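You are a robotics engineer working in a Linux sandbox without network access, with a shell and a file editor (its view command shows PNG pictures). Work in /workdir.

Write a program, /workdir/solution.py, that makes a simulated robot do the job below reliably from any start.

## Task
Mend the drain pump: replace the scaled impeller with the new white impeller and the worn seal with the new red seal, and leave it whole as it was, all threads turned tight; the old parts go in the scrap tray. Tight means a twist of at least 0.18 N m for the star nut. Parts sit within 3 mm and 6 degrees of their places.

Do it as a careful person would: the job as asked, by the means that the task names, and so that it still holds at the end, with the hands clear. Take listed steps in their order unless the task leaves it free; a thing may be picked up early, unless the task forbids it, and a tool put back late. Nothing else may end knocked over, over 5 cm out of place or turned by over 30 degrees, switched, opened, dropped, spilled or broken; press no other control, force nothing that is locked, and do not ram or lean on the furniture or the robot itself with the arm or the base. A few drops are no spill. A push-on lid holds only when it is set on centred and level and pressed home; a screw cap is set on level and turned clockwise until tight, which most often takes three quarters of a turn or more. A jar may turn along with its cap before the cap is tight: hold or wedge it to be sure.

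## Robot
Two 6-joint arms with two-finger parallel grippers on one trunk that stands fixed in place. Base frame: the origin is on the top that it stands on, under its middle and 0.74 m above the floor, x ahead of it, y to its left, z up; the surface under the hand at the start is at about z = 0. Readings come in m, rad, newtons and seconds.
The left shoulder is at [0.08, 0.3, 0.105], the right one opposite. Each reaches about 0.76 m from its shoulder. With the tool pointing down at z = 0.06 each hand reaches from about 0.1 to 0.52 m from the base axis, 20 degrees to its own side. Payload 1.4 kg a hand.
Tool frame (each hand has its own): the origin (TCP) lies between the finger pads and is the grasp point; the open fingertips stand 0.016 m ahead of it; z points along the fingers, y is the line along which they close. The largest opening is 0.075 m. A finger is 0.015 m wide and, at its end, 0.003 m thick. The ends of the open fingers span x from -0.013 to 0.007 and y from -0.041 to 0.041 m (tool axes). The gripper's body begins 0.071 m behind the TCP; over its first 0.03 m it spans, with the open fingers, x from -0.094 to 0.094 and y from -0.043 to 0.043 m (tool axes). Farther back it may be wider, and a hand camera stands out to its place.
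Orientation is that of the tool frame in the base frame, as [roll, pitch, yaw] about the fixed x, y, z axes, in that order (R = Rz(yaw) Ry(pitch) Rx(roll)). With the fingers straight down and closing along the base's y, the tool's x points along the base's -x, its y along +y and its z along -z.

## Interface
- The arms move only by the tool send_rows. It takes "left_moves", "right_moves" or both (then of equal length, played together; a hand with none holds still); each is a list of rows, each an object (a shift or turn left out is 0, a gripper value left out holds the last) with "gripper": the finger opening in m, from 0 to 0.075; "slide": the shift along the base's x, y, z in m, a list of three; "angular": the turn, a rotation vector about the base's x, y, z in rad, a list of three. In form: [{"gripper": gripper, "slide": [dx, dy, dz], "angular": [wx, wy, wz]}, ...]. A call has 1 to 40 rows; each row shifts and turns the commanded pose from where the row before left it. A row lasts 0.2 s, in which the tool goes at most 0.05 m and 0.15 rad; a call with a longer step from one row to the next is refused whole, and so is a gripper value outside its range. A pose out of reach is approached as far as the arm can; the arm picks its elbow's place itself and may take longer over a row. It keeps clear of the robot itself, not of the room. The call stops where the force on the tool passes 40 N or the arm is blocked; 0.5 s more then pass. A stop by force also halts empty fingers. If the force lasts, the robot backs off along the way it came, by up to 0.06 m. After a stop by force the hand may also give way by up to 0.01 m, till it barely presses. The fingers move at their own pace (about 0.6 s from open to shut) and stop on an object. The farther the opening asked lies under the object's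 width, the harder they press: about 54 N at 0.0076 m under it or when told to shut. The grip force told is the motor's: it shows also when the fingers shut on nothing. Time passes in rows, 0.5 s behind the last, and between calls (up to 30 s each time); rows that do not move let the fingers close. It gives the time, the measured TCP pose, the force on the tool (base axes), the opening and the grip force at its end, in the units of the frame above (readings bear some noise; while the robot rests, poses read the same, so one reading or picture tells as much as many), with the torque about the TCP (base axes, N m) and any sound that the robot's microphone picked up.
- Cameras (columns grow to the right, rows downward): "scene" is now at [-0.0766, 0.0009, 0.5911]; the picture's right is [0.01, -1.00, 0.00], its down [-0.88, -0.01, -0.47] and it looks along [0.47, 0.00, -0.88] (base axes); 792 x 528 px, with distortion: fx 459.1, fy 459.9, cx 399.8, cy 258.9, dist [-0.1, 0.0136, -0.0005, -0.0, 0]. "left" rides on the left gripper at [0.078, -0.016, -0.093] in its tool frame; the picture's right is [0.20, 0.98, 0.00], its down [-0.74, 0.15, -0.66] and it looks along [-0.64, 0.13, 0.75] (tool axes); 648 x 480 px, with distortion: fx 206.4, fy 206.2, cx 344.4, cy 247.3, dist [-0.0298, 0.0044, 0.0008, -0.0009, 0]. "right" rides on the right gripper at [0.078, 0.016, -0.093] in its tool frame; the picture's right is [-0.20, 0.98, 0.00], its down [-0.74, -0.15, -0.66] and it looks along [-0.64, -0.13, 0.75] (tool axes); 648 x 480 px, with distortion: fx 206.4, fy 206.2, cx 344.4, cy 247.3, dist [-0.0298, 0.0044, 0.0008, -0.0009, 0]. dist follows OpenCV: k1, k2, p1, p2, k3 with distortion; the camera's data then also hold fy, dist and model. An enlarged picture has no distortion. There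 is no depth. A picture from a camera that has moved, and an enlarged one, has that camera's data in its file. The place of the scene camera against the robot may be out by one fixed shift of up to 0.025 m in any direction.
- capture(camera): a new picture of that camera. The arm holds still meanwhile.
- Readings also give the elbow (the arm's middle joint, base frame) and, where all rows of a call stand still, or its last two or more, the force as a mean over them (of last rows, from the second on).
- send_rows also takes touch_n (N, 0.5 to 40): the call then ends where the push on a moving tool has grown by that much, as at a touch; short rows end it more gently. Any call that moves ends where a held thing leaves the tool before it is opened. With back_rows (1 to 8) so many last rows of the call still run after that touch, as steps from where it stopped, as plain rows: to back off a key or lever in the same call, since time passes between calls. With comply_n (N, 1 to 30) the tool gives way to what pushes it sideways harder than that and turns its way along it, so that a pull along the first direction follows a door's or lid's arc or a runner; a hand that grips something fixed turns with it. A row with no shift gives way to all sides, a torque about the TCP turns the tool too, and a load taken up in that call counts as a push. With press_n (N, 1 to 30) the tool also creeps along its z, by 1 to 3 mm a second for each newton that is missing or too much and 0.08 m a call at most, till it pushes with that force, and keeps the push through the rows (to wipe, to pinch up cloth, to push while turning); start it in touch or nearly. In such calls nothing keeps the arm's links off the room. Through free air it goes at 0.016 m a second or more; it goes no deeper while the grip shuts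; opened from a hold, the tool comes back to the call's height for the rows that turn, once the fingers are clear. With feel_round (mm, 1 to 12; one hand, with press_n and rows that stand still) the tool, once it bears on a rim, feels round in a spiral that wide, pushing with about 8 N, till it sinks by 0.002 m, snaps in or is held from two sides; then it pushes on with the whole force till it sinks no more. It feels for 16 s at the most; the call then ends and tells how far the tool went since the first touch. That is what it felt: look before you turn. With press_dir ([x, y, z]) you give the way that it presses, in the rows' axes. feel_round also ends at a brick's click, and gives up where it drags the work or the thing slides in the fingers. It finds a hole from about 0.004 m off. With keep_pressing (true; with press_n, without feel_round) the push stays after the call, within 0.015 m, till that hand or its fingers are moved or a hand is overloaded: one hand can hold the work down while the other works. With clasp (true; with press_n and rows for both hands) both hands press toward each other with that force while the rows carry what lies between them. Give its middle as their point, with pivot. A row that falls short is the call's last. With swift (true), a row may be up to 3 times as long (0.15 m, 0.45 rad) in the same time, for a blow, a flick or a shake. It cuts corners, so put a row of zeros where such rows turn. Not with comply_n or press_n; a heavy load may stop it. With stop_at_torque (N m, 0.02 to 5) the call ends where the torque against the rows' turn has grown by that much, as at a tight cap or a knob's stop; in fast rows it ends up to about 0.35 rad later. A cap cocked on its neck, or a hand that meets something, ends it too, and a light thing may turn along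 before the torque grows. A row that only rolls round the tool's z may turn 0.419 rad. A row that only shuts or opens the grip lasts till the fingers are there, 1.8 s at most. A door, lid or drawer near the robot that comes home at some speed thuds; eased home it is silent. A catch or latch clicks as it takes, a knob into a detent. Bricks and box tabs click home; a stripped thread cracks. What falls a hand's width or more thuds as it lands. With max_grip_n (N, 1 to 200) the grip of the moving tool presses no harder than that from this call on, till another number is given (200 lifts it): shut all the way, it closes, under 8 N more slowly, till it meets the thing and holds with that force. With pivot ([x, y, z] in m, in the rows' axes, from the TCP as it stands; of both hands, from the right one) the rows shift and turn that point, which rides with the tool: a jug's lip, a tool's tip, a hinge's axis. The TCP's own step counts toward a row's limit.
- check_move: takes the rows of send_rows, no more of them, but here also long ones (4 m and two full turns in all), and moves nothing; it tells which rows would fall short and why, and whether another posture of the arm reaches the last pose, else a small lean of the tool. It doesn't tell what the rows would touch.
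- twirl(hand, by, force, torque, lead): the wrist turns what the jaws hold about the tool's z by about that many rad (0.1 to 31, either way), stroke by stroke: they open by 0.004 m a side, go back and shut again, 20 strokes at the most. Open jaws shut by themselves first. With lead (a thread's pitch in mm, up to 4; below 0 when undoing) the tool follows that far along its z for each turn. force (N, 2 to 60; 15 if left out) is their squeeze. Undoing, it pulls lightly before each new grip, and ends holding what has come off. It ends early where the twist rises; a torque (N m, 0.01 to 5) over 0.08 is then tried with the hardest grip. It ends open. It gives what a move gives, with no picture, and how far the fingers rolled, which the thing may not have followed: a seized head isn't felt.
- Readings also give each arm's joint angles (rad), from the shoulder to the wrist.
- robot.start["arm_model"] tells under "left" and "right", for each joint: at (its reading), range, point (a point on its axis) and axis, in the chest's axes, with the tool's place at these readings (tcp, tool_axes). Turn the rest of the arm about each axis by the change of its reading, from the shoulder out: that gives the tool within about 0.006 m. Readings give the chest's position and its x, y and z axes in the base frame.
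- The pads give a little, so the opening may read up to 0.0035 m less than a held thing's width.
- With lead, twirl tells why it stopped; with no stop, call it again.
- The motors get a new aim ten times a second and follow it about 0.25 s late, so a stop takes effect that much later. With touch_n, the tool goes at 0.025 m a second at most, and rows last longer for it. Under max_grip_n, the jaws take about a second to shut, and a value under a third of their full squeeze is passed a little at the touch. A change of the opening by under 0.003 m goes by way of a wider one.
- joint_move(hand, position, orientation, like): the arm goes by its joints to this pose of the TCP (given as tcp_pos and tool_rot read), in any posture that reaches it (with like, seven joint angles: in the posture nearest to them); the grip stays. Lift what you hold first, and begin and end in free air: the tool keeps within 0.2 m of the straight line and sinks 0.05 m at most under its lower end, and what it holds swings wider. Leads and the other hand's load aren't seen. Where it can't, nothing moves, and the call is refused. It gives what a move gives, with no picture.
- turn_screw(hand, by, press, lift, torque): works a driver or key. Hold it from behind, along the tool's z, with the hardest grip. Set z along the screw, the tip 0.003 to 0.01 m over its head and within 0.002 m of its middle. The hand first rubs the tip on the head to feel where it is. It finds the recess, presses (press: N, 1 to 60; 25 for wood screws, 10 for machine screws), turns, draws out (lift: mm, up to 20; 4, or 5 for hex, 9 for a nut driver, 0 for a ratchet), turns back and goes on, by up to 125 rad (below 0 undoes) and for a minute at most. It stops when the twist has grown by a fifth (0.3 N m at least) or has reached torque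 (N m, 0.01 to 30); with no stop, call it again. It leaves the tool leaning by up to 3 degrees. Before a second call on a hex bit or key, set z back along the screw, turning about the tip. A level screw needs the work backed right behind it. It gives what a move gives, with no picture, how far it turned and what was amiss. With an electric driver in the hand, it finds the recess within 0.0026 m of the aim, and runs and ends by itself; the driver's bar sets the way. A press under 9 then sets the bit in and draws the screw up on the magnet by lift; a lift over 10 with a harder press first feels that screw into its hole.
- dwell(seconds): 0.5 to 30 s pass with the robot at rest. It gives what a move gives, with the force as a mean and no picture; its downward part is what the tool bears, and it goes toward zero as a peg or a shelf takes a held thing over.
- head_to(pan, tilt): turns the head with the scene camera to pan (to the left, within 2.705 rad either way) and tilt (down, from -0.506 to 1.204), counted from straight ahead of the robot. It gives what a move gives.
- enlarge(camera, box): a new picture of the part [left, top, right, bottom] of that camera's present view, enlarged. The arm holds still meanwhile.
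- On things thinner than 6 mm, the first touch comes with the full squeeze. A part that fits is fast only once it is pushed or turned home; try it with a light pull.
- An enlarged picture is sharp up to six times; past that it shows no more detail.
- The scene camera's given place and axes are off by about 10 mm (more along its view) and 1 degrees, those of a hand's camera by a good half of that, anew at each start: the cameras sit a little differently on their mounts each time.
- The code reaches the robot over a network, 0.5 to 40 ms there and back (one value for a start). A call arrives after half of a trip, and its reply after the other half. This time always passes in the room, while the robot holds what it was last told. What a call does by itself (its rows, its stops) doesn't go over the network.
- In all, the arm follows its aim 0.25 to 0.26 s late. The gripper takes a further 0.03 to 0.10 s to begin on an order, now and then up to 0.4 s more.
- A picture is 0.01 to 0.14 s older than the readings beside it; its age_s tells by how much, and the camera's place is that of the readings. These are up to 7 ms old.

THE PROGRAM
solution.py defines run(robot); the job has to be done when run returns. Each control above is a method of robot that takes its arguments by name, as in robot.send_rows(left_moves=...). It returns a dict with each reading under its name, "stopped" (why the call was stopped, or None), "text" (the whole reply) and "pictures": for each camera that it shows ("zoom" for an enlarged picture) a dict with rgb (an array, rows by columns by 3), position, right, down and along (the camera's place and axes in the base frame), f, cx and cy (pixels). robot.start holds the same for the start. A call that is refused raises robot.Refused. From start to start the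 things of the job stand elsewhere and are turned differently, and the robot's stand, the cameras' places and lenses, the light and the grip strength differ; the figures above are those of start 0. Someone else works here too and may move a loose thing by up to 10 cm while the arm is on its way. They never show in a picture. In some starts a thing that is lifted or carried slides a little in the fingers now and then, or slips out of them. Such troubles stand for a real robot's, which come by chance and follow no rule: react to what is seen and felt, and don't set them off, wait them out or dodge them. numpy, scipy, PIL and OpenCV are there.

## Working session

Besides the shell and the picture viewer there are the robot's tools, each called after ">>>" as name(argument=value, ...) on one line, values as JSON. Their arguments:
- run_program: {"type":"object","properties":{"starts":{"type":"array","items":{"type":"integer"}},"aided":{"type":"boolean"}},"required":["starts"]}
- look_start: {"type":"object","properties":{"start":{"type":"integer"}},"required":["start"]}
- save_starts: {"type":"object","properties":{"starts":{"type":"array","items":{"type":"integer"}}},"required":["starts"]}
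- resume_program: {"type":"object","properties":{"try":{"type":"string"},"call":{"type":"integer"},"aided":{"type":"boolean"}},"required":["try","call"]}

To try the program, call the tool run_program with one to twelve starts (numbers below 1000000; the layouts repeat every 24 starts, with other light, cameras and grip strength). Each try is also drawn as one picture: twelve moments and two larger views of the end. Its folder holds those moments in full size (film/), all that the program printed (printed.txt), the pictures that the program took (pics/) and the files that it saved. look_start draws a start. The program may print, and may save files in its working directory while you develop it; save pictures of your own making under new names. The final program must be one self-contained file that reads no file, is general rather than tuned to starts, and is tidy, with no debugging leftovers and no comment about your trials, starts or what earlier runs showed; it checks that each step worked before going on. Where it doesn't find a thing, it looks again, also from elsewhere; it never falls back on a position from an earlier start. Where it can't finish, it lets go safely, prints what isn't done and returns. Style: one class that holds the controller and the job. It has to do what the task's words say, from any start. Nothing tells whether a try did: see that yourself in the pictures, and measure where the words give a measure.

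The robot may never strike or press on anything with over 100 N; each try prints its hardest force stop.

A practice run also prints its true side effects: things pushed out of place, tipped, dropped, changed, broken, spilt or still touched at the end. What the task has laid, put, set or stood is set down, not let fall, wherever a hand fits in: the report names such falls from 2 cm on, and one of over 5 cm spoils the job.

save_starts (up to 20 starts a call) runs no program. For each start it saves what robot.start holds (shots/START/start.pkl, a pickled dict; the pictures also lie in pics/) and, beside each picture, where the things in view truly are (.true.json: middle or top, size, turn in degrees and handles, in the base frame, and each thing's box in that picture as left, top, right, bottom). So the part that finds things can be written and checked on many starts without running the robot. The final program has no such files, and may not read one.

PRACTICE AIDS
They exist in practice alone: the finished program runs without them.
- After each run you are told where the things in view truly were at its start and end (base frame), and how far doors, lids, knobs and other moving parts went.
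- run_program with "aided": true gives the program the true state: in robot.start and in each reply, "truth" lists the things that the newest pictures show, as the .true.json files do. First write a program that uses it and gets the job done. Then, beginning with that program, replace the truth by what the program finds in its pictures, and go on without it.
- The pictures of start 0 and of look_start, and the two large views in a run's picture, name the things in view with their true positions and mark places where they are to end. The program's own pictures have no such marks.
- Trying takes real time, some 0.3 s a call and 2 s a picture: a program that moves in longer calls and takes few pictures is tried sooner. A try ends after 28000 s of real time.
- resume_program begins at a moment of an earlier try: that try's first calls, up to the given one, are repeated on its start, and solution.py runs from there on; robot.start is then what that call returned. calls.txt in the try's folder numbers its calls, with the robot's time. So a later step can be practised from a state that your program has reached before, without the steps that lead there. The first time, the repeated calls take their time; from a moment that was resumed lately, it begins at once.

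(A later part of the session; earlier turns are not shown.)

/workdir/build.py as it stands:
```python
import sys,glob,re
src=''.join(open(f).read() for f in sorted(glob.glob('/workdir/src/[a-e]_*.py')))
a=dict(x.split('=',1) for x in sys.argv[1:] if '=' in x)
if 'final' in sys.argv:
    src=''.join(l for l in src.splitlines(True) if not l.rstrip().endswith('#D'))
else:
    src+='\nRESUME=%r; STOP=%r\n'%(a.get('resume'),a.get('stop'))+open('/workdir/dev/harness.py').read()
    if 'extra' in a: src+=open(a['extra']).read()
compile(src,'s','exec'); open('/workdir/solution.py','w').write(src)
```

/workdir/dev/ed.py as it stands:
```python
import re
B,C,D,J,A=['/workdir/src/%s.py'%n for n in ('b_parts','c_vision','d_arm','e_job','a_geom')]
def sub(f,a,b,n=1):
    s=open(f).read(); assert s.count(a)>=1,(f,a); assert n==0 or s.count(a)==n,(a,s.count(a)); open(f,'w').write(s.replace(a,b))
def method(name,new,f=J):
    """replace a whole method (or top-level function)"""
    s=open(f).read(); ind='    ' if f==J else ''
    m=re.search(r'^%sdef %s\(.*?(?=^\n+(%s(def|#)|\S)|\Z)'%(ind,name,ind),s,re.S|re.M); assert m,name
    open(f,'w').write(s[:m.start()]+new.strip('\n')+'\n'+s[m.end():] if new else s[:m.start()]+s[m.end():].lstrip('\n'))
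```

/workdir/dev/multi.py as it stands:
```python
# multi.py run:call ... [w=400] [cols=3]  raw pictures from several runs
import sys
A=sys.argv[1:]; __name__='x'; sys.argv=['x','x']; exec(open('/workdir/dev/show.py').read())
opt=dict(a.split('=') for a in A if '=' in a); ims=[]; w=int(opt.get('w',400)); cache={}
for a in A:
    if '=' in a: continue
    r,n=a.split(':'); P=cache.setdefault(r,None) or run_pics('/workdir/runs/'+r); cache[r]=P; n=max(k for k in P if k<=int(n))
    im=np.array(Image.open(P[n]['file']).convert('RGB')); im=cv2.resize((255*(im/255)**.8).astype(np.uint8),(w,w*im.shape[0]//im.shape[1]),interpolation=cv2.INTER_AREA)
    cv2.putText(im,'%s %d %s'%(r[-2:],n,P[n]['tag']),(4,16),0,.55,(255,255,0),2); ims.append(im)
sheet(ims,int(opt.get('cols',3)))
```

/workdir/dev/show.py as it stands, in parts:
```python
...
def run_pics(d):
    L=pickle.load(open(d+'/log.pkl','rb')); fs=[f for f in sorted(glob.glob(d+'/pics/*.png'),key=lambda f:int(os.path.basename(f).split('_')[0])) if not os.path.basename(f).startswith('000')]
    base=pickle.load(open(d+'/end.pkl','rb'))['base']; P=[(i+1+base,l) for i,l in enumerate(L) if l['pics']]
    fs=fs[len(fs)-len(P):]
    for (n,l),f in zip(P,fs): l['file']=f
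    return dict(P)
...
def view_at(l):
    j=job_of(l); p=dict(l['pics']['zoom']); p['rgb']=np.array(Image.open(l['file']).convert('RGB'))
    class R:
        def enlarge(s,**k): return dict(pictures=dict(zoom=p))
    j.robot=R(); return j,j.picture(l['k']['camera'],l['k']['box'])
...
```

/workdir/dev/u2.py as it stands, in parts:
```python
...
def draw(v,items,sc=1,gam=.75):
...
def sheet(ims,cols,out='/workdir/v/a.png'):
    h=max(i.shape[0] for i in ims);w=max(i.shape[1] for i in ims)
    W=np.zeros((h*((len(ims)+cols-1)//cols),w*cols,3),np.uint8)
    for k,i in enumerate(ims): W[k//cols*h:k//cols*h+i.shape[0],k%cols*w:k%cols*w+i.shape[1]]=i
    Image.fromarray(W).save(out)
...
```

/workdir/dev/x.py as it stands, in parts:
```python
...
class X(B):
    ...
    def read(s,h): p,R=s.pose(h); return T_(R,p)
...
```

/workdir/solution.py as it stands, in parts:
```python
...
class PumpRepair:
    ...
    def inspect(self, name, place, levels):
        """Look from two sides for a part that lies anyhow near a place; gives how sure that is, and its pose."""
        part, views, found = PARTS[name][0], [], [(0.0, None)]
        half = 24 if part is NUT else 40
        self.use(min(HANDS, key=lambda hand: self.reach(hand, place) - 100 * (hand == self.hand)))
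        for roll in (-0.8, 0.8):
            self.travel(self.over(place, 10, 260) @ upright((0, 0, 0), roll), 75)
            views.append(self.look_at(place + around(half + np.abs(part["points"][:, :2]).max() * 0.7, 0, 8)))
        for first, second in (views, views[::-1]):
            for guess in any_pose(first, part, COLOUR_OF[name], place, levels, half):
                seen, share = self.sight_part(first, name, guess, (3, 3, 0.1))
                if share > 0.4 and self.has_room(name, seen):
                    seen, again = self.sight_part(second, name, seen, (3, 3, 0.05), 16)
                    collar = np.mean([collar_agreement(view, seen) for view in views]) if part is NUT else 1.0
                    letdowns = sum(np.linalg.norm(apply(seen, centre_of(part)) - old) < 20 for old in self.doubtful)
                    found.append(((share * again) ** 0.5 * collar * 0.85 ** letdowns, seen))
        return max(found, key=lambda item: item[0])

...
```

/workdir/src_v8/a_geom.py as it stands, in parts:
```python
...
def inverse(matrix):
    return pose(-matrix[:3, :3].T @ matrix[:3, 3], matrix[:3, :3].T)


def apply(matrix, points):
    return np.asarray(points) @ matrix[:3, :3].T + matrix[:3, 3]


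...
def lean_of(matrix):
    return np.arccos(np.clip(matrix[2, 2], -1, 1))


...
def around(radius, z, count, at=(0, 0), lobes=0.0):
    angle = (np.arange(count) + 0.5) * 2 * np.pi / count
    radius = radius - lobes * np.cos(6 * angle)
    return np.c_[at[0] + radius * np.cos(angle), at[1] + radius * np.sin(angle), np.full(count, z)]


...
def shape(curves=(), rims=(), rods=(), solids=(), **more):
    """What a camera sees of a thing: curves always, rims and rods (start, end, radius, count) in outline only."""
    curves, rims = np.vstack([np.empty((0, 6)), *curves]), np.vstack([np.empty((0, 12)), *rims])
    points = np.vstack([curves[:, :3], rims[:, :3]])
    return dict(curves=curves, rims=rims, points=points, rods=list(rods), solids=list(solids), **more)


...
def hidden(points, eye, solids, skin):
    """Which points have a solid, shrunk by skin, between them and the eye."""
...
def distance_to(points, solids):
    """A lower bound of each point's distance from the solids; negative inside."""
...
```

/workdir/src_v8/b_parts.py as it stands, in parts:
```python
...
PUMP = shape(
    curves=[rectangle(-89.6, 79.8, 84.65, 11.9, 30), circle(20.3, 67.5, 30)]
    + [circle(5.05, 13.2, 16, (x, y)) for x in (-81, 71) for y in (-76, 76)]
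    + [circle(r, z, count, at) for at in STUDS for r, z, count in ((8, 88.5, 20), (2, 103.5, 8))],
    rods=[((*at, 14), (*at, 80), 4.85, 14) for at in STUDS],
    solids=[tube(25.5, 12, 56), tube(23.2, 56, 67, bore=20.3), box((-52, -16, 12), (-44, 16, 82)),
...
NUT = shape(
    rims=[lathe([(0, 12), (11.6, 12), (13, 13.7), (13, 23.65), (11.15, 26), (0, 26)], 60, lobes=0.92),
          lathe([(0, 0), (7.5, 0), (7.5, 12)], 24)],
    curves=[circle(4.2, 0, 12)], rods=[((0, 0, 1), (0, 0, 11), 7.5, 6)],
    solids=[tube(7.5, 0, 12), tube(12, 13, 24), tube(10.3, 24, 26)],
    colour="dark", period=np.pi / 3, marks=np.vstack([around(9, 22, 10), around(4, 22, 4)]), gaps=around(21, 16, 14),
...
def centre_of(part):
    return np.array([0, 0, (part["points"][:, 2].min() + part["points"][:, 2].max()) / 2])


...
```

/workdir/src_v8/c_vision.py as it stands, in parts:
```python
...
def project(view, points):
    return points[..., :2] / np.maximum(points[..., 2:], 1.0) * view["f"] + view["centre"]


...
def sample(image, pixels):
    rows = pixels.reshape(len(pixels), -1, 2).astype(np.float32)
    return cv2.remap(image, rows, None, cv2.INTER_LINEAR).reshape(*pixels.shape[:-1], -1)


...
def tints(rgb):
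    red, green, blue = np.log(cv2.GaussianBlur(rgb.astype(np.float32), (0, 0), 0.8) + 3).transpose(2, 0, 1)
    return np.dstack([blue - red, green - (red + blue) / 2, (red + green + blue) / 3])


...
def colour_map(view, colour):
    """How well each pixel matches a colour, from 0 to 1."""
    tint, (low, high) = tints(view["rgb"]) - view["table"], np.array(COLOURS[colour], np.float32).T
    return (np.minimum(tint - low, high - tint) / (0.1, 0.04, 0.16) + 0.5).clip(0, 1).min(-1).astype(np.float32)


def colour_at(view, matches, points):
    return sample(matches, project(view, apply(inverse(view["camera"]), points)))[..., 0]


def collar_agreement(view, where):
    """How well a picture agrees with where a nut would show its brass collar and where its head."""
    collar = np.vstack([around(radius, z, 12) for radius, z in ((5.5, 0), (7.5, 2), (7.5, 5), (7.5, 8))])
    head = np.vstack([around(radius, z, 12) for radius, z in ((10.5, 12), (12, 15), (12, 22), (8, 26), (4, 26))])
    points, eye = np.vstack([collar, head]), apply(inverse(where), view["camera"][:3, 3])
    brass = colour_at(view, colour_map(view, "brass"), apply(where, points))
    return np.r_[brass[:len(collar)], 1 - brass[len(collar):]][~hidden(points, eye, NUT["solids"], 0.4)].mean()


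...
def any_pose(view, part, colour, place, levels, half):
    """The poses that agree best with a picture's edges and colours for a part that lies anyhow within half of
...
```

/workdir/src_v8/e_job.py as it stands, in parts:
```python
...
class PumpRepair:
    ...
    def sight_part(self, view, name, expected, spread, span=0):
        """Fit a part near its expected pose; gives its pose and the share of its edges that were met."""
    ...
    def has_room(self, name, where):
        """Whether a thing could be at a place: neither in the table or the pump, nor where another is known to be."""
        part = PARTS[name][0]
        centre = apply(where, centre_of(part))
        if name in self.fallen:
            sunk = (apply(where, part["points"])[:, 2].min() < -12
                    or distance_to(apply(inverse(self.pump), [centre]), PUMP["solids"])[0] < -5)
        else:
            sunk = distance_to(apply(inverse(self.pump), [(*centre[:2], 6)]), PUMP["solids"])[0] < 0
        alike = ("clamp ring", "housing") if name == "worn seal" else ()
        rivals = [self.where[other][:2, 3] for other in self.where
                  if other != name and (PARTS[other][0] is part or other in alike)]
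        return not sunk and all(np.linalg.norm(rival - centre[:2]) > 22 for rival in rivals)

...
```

```bash
cd /workdir; f=runs/023_start75/out.txt; n=$(grep -n "TEST DROP scaled" $f | head -1 | cut -d: -f1); sed -n "$n,$((n+16))p" $f | grep -v "pump q0.[789]" | cut -c1-190; echo; f=runs/023_start85/out.txt; n=$(grep -n "TEST DROP third" $f | head -1 | cut -d: -f1); sed -n "$n,$((n+8))p" $f | cut -c1-190; grep FATAL $f; echo;  f=runs/023_start80/out.txt; n=$(grep -n "TEST DROP white" $f | head -1 | cut -d: -f1); sed -n "$n,$((n+26))p" $f | cut -c1-170; echo; grep -B5 -A3 "is not where it was" runs/023_start75/out.txt runs/023_start77/out.txt runs/023_start83/out.txt -h | cut -c1-170
```

```text
308/554 TEST DROP scaled impeller 19 29 [ 200.5  456.2  185. ]
310/562 MISHAP LookupError('the scaled impeller has slipped out of the fingers') 
317/573 inspect scaled impeller [ 192.5  404.4   14. ] [np.float64(0.0)] 0.84 [ 193.1  406.7   17.4] 74.29 TRUE [195, 403, 17] yaw 112.0 tilt 74
318/573 allowed left hand would fall short: row 8 (row 8: the arm would meet the robot's body; short by 0.024 m and 0.0 rad; no clear posture reaches the last pose fr
319/573 allowed left hand would fall short: row 7 (row 7: the arm would meet the robot's body; short by 0.038 m and 0.0 rad; no clear posture reaches the last pose fr
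320/573 allowed left hand would fall short: row 7 (row 7: the arm would meet the robot's body; short by 0.035 m and 0.0 rad; no clear posture reaches the last pose fr
321/573 allowed left hand would fall short: row 7 (row 7: the arm would meet the robot's body; short by 0.057 m and 0.0 rad; no clear posture reaches the last pose fr
322/573 allowed left hand would fall short: row 7 (row 7: the arm would meet the robot's body; short by 0.054 m and 0.0 rad; no clear posture reaches the last pose fr
323/573 allowed left hand would fall short: row 7 (row 7: the arm would meet the robot's body; short by 0.047 m and 0.0 rad; no clear posture reaches the last pose fr
324/573 allowed left hand would fall short: row 7 (row 7: the arm would meet the robot's body; short by 0.054 m and 0.0 rad; no clear posture reaches the last pose fr
325/573 allowed left hand would fall short: row 6, 7 (row 6: the arm would meet the robot's body; short by 0.009 m and 0.0 rad; no clear posture reaches the last pose
326/573 allowed left hand would fall short: row 8, 9, 10, 11 (row 8: joint 6 at its end (1 is at the shoulder); short by 0.015 m and 0.297 rad; no clear posture reach
327/573 allowed left hand would fall short: row 7, 8 (row 7: the arm would meet the robot's body; short by 0.014 m and 0.0 rad; no clear posture reaches the last pose
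328/573 allowed left hand would fall short: row 7 (row 7: the arm would meet the robot's body; short by 0.06 m and 0.0 rad; no clear posture reaches the last pose fro
329/573 allowed left hand would fall short: row 6, 7 (row 6: the arm would meet the robot's body; short by 0.031 m and 0.0 rad; no clear posture reaches the last pose
330/573 allowed left hand would fall short: row 8, 9, 10, 11 (row 8: joint 6 at its end (1 is at the shoulder); short by 0.04 m and 0.209 rad; no clear posture reache
331/573 allowed left hand would fall short: row 7 (row 7: the arm would meet the robot's body; short by 0.067 m and 0.0 rad; no clear posture reaches the last pose fr

197/381 TEST DROP third nut 23 35 [ 245.6 -397.1  185. ]
199/391 MISHAP LookupError('the third nut has slipped out of the fingers') 
206/404 inspect third nut [ 257.2 -430.3   14. ] [np.float64(0.0)] 0.45 TRUE [277, -398, 35] yaw -100.0 tilt 90
210/429 inspect third nut [ 241.4 -473.1   20. ] (0, 12) 0.45 TRUE [277, -398, 35] yaw -100.0 tilt 90
214/444 inspect third nut [ 223.2 -384.9   14. ] [np.float64(0.0)] 0.45 TRUE [277, -398, 35] yaw -100.0 tilt 90
220/469 inspect third nut [ 362.6 -455.3   14. ] [np.float64(0.0)] 0.45 TRUE [277, -398, 35] yaw -100.0 tilt 90
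224/499 inspect third nut [ 362.6 -417.6   14. ] [np.float64(0.0)] 0.45 TRUE [277, -398, 35] yaw -100.0 tilt 90
230/529 inspect third nut [ 300.1 -419.4   14. ] [np.float64(0.0)] 0.45 TRUE [277, -398, 35] yaw -100.0 tilt 90
234/559 inspect third nut [ 232.2 -343.9   14. ] [np.float64(0.0)] 0.45 TRUE [277, -398, 35] yaw -100.0 tilt 90
352/1097 FATAL the third nut is nowhere to be seen TRUE [277, -398, 35] yaw -100.0 tilt 90

362/695 TEST DROP white impeller 0 24 [ 231.  -349.3  111. ]
364/698 MISHAP LookupError('the white impeller has slipped out of the fingers') 
371/711 inspect white impeller [ 174.5 -300.4   14. ] [np.float64(0.0)] 0.75 [ 174.8 -308.2   16.8] 74.40 TRUE [174, -308, 17] yaw -16.0 tilt 74
372/711 allowed right hand would fall short: row 11 (row 11: the arm would meet the robot's body; short by 0.054 m and 0.0 rad; no clear posture reaches the last pose
373/711 plan white impeller right -92.1 [-0.1  0.3  1.5] (0, 52, 11.5, 26)
375/746 standing q0.66 [-1.4  3.3 -0.5 -1.3 -1.4  0.9] TRUE [174, -308, 17] yaw -16.0 tilt 74
377/748 standing q0.67 [ 1.5 -1.  -0.4  1.4  1.3 -0.6] TRUE [174, -308, 17] yaw -16.0 tilt 74
379/750 standing q0.68 [ 1.6 -1.  -0.4 -0.   0.4  0.2] TRUE [174, -308, 17] yaw -16.0 tilt 74
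380/752 short stopped in row 3 (right hand): the force on the tool passed its limit at 55 N (the readings are from after the stop); the commanded pose is now the measured
380/752 MISHAP LookupError('the right arm was stopped: stopped in row 3 (right hand): the force on the tool passed its limit at 55 N (the readings are from after the stop
383/756 plan white impeller right -99.1 [-0.3  0.3  1.5] (0, 52, 11.5, 26)
385/763 standing q0.69 [-3.4  1.4  0.5 -0.4 -0.6  0.5] TRUE [174, -308, 17] yaw -16.0 tilt 74
387/765 standing q0.67 [ 0.6 -0.8 -0.2  0.2  0.1 -0.5] TRUE [174, -308, 17] yaw -16.0 tilt 74
388/767 short stopped in row 5 (right hand): the force on the tool passed its limit at 45 N (the readings are from after the stop); the commanded pose is now the measured
388/767 MISHAP LookupError('the right arm was stopped: stopped in row 5 (right hand): the force on the tool passed its limit at 45 N (the readings are from after the stop
390/772 slack [-4.7 -3.7  8.1  0.  -0.   0. ]
391/772 plan white impeller right -93.8 [-0.4  0.3 -1.6] (0, 52, 11.5, 26)
394/785 standing q0.76 [ 0.  -1.4  0.3  0.4  0.5 -0.4] TRUE [174, -308, 17] yaw -16.0 tilt 74
396/787 standing q0.85 [ 0.5  1.1  0.4  0.   0.2  0.3] TRUE [174, -308, 17] yaw -16.0 tilt 74
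398/789 standing q0.46 [ 7.7  5.   0.5 -1.6 -5.8 69.8] TRUE [170, -309, 17] yaw -24.0 tilt 74
398/789 MISHAP LookupError('the white impeller is not where it was') 
401/794 allowed right hand would fall short: row 6 (row 6: the arm would meet the robot's body; short by 0.032 m and 0.0 rad; no clear posture reaches the last pose f
402/794 allowed right hand would fall short: row 6 (row 6: the arm would meet the robot's body; short by 0.036 m and 0.0 rad; no clear posture reaches the last pose f
403/794 allowed right hand would fall short: row 14 (row 14: the arm would meet the robot's body; short by 0.049 m and 0.0 rad; no clear posture reaches the last pose
404/794 plan white impeller right -110.4 [-0.3  0.3  1.5] (0, 52, 11.5, 26)
407/807 standing q0.21 [ 1.3  0.8  0.2  1.6 -0.9 42.9] TRUE [166, -309, 16] yaw -44.0 tilt 74
412/818 inspect white impeller [ 162.3 -301.9   14. ] [np.float64(0.0)] 0.66 [ 166.5 -308.9   16.9] 74.49 TRUE [166, -309, 16] yaw -44.0 tilt 74

805/1377 set down second nut [ 175.5    7.3    3. ] lag 5.4 [0.7, 0.7, 1.1]
809/1380 standing q0.97 [-0.8  0.1  3.7 -0.4  0.4  0.1] TRUE [178, 9, 13] yaw 53.0 tilt 0
810/1380 plan second nut left -2.3 [ 0.   0.   0.7] (0, 18, 25.2, 40)
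812/1386 relocate second nut 0.93658966 [ 3.9 -2.2 -5.8] TRUE [178, 9, 13] yaw 53.0 tilt 0
814/1389 standing q0.04 [-0.6  1.  -0.3 -0.  -0.  15.1] 
814/1389 MISHAP LookupError('the second nut is not where it was') 
817/1394 plan second nut left -2.4 [ 0.   0.   0.7] (0, 18, 25.2, 40)
819/1398 relocate second nut 0.94255495 [-85.   -3.1   2.5] TRUE [163, -63, 13] yaw 1.0 tilt 0
820/1398 plan second nut left -87.3 [ 0.   0.   0.5] (0, 18, 25.2, 40)
--
532/866 fitted housing q0.79 aside 0.6 above 0.4 askew 0.4 TRUE [166, 50, 92] yaw -90.0 tilt 0
532/866 ===== put back the clamp ring
534/876 plan clamp ring left -17.2 [ 0.  0.  0.] (0, 11, 49.5, 64)
536/880 relocate clamp ring 0.79092944 [-0.1  3.6 -0.7] TRUE [130, 524, 9] yaw 25.0 tilt 0
538/885 standing q0.04 [ 3.6 -3.5  3.5 -0.2  0.1  1.7] 
538/885 MISHAP LookupError('the clamp ring is not where it was') 
541/889 plan clamp ring left -15.3 [ 0.  0.  0.] (0, 11, 49.5, 64)
543/894 relocate clamp ring 0.6839611 [72.7 23.1 -3.1] TRUE [202, 547, 9] yaw 27.0 tilt 0
544/894 plan clamp ring left -16.7 [ 0.   0.  -0.7] (0, 11, 49.5, 64)
--
523/880 fitted red seal q0.77 aside 0.1 above -0.1 askew 2.5 TRUE [184, 50, 59] yaw -113.0 tilt 0
523/880 ===== put back the housing
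525/890 plan housing left -8.3 [ 0.  0.  0.] (0, 46, 35.5, 52)
527/894 relocate housing 0.8440322 [-1.4  0.3 -2.2] TRUE [86, 499, 31] yaw 25.0 tilt 0
529/899 standing q0.11 [ 4.4 -4.8  5.5  0.3  0.3 -0.1] 
529/899 MISHAP LookupError('the housing is not where it was') 
532/903 plan housing left -6.3 [ 0.  0.  0.] (0, 46, 35.5, 52)
534/908 relocate housing 0.7690824 [-0.5 54.9  1.4] TRUE [85, 555, 31] yaw 26.0 tilt 0
535/908 plan housing left -11.6 [ 0.   0.  -1.8] (0, 46, 35.5, 52)
```

```bash
cd /workdir; python3 dev/multi.py 023_start82:774 023_start82:786 023_start82:788 023_start82:793 023_start82:795 023_start82:827
```

```text
(no output)
```

View /workdir/v/a.png

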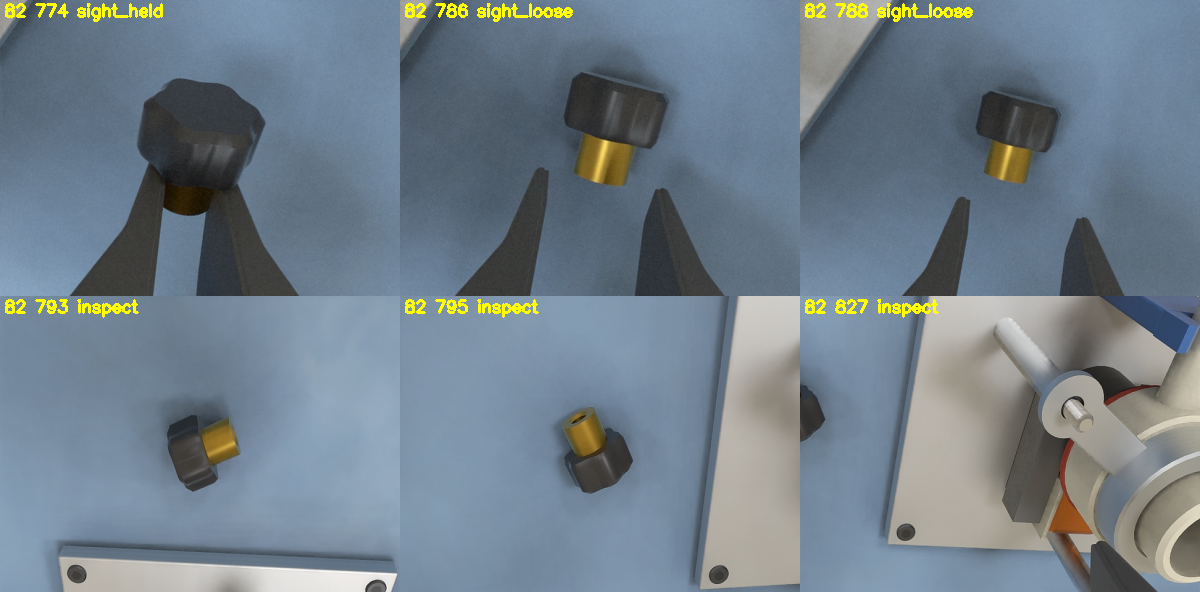

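```bash
cd /workdir; cat > /tmp/t11.py <<'EOF'
exec(open('/workdir/dev/fset.py').read())
P=run_pics('/workdir/runs/023_start82')
j,v1=view_at(P[793]); j2,v2=view_at(P[795]); print(j2.doubtful, j2.fallen)
name='first nut'; part=NUT; place=np.array([196.4,-85.8,14.]); out=[]
for first,second in ((v1,v2),(v2,v1)):
    for g in any_pose(first,part,'dark',place,[0.0],24):
        seen,share=j2.sight_part(first,name,g,(3,3,.1))
        if share>.4:
            seen,again=j2.sight_part(second,name,seen,(3,3,.05),16)
            c=[collar_agreement(v,seen) for v in (v1,v2)]
            out.append(((share*again)**.5*np.mean(c),share,again,c,apply(seen,centre_of(part)),lean_of(seen)*57.3,j2.has_room(name,seen),seen))
for o in sorted(out,key=lambda o:-o[0])[:6]: print(np.round(o[:3],2),np.round(o[3],2),np.round(o[4]),round(o[5]),o[6])
seen=max(out,key=lambda o:o[0])[-1]
sheet([draw(v,[(NUT,inverse(v['camera'])@seen,[])],600/v['rgb'].shape[1]) for v in (v1,v2)],2)
EOF
python3 /tmp/t11.py
```

```text
[array([185.23, -89.81,  11.98])] {'first nut', 'worn seal', 'red seal'}
[0.55 0.8  0.77] [0.63 0.77] [193. -90.  13.] 91 True
[0.55 0.81 0.77] [0.63 0.77] [193. -90.  13.] 91 True
[0.55 0.81 0.77] [0.63 0.75] [193. -90.  13.] 91 True
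[0.54 0.8  0.76] [0.63 0.76] [193. -90.  13.] 91 True
[0.54 0.81 0.76] [0.63 0.74] [193. -90.  13.] 91 True
[0.54 0.8  0.76] [0.63 0.75] [193. -90.  13.] 91 True
```

```bash
cd /workdir; cat >> /tmp/t11.py <<'EOF'
collar = np.vstack([around(radius, z, 12) for radius, z in ((5.5, 0), (7.5, 2), (7.5, 5), (7.5, 8))])
head = np.vstack([around(radius, z, 12) for radius, z in ((10.5, 12), (12, 15), (12, 22), (8, 26), (4, 26))])
np.set_printoptions(precision=2,linewidth=200)
for v in (v1,v2):
    eye=apply(inverse(seen),v['camera'][:3,3]); T=(tints(v['rgb'])-v['table']).astype(np.float32)
    for nm,pts in (('collar',collar),('head',head)):
        p=pts[~hidden(pts,eye,NUT['solids'],.4)]; t=sample(T,project(v,apply(inverse(v['camera'])@seen,p)))
        print(nm,len(p),np.percentile(t,[10,50,90],axis=0).T.tolist().__repr__()[:0],np.round(np.percentile(t,[10,50,90],axis=0).T,2).tolist(),'brass',colour_at(v,colour_map(v,'brass'),apply(seen,p)).mean().round(2),'dark',colour_at(v,colour_map(v,'dark'),apply(seen,p)).mean().round(2))
EOF
python3 /tmp/t11.py | tail -4; cat /tmp/t10.py | head -40
```

```text
collar 33  [[-1.82, -0.57, -0.26], [0.02, 0.1, 0.43], [-0.7, -0.35, -0.15]] brass 0.42 dark 0.16
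head 23  [[-0.54, -0.24, -0.1], [-0.02, -0.01, 0.01], [-1.27, -0.88, -0.53]] brass 0.08 dark 0.5
collar 33  [[-1.99, -1.11, -0.31], [0.04, 0.22, 0.47], [-0.69, -0.45, -0.35]] brass 0.62 dark 0.14
head 23  [[-0.5, -0.41, -0.1], [-0.02, -0.01, 0.01], [-1.1, -0.98, -0.64]] brass 0.02 dark 0.66
exec(open('/workdir/dev/fset.py').read())
C=pickle.load(open('/workdir/cps/fset.pkl','rb')); ims=[]
want=[('40',325),('52',299),('58',252),('59',230),('67',384),('60',65),('69',146),('65',664),('63',65),('40',934),('40',390),('63',294)]
for c in C:
    if (c['run'][-2:],c['n0']) not in want: continue
    name=c['name']; part=PARTS[name][0]
    ps=[]
    for k,l,t in c['pics']:
        if l['tag'] in('fallen','pick','fitted') and l['k']['camera']!='scene':
            j,v=view_at(l); T=np.array(t['centre'])*1e3; p=project(v,apply(inverse(v['camera']),T))
            if (np.abs(p/v['size']-.5)<.3).all(): ps.append((k,l,t,j,v,T))
    k,l,t,j,v,T=ps[0]; j.note=lambda *a:None; j.fallen={name}
    lv=(45,58,71,84) if T[2]>45 else (12,) if np.abs(apply(inverse(j.pump),T)[:2]).max()<84 else (0,); G=[(0,g) for g in any_pose(v,part,COLOUR_OF[name],T+(8,-6,0),lv,24 if part is NUT else 40)]
    F=[(*j.sight_part(v,name,g,(3,3,.1)),s) for s,g in G]; F=[(W,q,s,collar_agreement(v,W) if part is NUT else 1) for W,q,s in F]
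    W,q,s,co=max(F,key=lambda f:f[1]*f[3])
    print(c['run'][-2:],c['n0'],name[:9],'s%.2f q%.2f c%.2f'%(s,q,co),(apply(W,centre_of(part))-T).round(),'lean %.0f/%d'%(lean_of(W)*57.3,t['tilt']),j.has_room(name,W),'mm/px %.2f'%(np.linalg.norm(v['camera'][:3,3]-T)/v['f']), ['%.0f:%.2f'%(lean_of(f[0])*57,f[1]) for f in F])
    p=inverse(v['camera'])@W; c0=project(v,apply(p,centre_of(part))); r=int(v['f']/p[2,3]*(62 if part is HOUSING else 40 if part is IMPELLER else 26)); sc=170/r
    im=draw(v,[(part,p,j.hiders(v,name))],sc); x,y=(c0*sc).astype(int)+300; im=np.pad(im,((300,300),(300,300),(0,0)))[y-170:y+170,x-170:x+170].copy(); cv2.putText(im,'%s %d'%(c['run'][-2:],c['n0']),(4,16),0,.55,(255,255,0),2); ims.append(im)
sheet(ims,4)
```

```bash
cd /workdir; python3 /tmp/t10.py 2>&1 | grep nut | cut -c1-90; python3 - <<'EOF'
exec(open('/workdir/dev/ed.py').read())
method('collar_agreement','''def collar_agreement(view, where):
    """How well a picture agrees with where a nut would show its brass collar and where its head."""
    eye, brass = apply(inverse(where), view["camera"][:3, 3]), colour_map(view, "brass")
    collar = np.vstack([around(5, z, 10) for z in (2, 5, 8)])
    head = np.vstack([around(9, z, 12) for z in (15, 19, 23)])
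    return np.r_[colour_at(view, brass, apply(where, collar))[~hidden(collar, eye, NUT["solids"][1:], -1)],
                 1 - colour_at(view, brass, apply(where, head))[~hidden(head, eye, NUT["solids"][:1], -1)]].mean()
''',C)
sub(J,'''            sunk = (apply(where, part["points"])[:, 2].min() < -12
                    or distance_to(apply(inverse(self.pump), [centre]), PUMP["solids"])[0] < -5)
''','''            depth = -distance_to(apply(inverse(self.pump), [centre]), PUMP["solids"])[0]
            sunk = apply(where, part["points"])[:, 2].min() < -12 or depth > (0 if part is NUT else 5)
''')
EOF
echo after; python3 /tmp/t10.py 2>&1 | grep nut | cut -c1-90; python3 /tmp/t11.py | head -4; head -c 600 dev/u2.py
```

```text
40 934 third nut s0.00 q0.62 c0.95 [2. 5. 1.] lean 41/90 True mm/px 1.08 ['36:0.62', '41:0
60 65 first nut s0.00 q0.74 c0.85 [ 3. -4. -1.] lean 179/180 True mm/px 0.62 ['69:0.36', '
63 65 first nut s0.00 q0.83 c0.91 [ 0. -0. -1.] lean 88/90 True mm/px 0.38 ['52:0.65', '50
65 664 third nut s0.00 q0.73 c0.84 [-2. -7. -0.] lean 179/180 True mm/px 0.43 ['178:0.71',
after
40 934 third nut s0.00 q0.62 c1.00 [2. 5. 1.] lean 41/90 True mm/px 1.08 ['36:0.62', '41:0
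60 65 first nut s0.00 q0.74 c1.00 [ 3. -4. -1.] lean 179/180 True mm/px 0.62 ['69:0.36', '
63 65 first nut s0.00 q0.83 c1.00 [ 0. -0. -1.] lean 88/90 True mm/px 0.38 ['52:0.65', '50
65 664 third nut s0.00 q0.73 c0.99 [-2. -7. -0.] lean 179/180 True mm/px 0.43 ['178:0.71',
[array([185.23, -89.81,  11.98])] {'worn seal', 'red seal', 'first nut'}
[0.79 0.81 0.8 ] [1.   0.96] [192. -91.  14.] 91 True
[0.78 0.81 0.77] [1.   0.96] [193. -90.  13.] 91 True
[0.77 0.81 0.77] [1.   0.96] [193. -90.  13.] 91 True
import json,glob,pickle,os,sys,time
from PIL import Image
for f in sorted(glob.glob('/workdir/src/[a-d]_*.py')): exec(compile(open(f).read(),f,'exec'))
np.set_printoptions(suppress=True,precision=2,linewidth=170)
def loadpic(f):
    p=json.load(open(f[:-4]+'.json')); p['rgb']=np.array(Image.open(f).convert('RGB')); return p
def loadrun(d,*tags):
    d='/workdir/runs/'+d if not d.startswith('/') else d
    L=pickle.load(open(d+'/log.pkl','rb')); fs=[f for f in sorted(glob.glob(d+'/pics/*.png')) if not os.path.basename(f).startswith('000')]
    out=[]
    for l,f in zip([l for l in L if l['pics'
```

```bash
cd /workdir; python3 - <<'EOF'
exec(open('/workdir/dev/ed.py').read())
sub(J,'''- old) < 20 for old in self.doubtful)''','''- old) < 6 for old in self.doubtful)''')
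EOF
rm -rf src_v9; cp -r src src_v9; python3 build.py final; cp solution.py cps/final_v9.py; awk 'length>120' solution.py; grep -n "#D\|note(\|open(\|pickle\|truth" solution.py; md5sum solution.py
```

```text
b35a39913a4f71ae099016bde078c43d  solution.py
```

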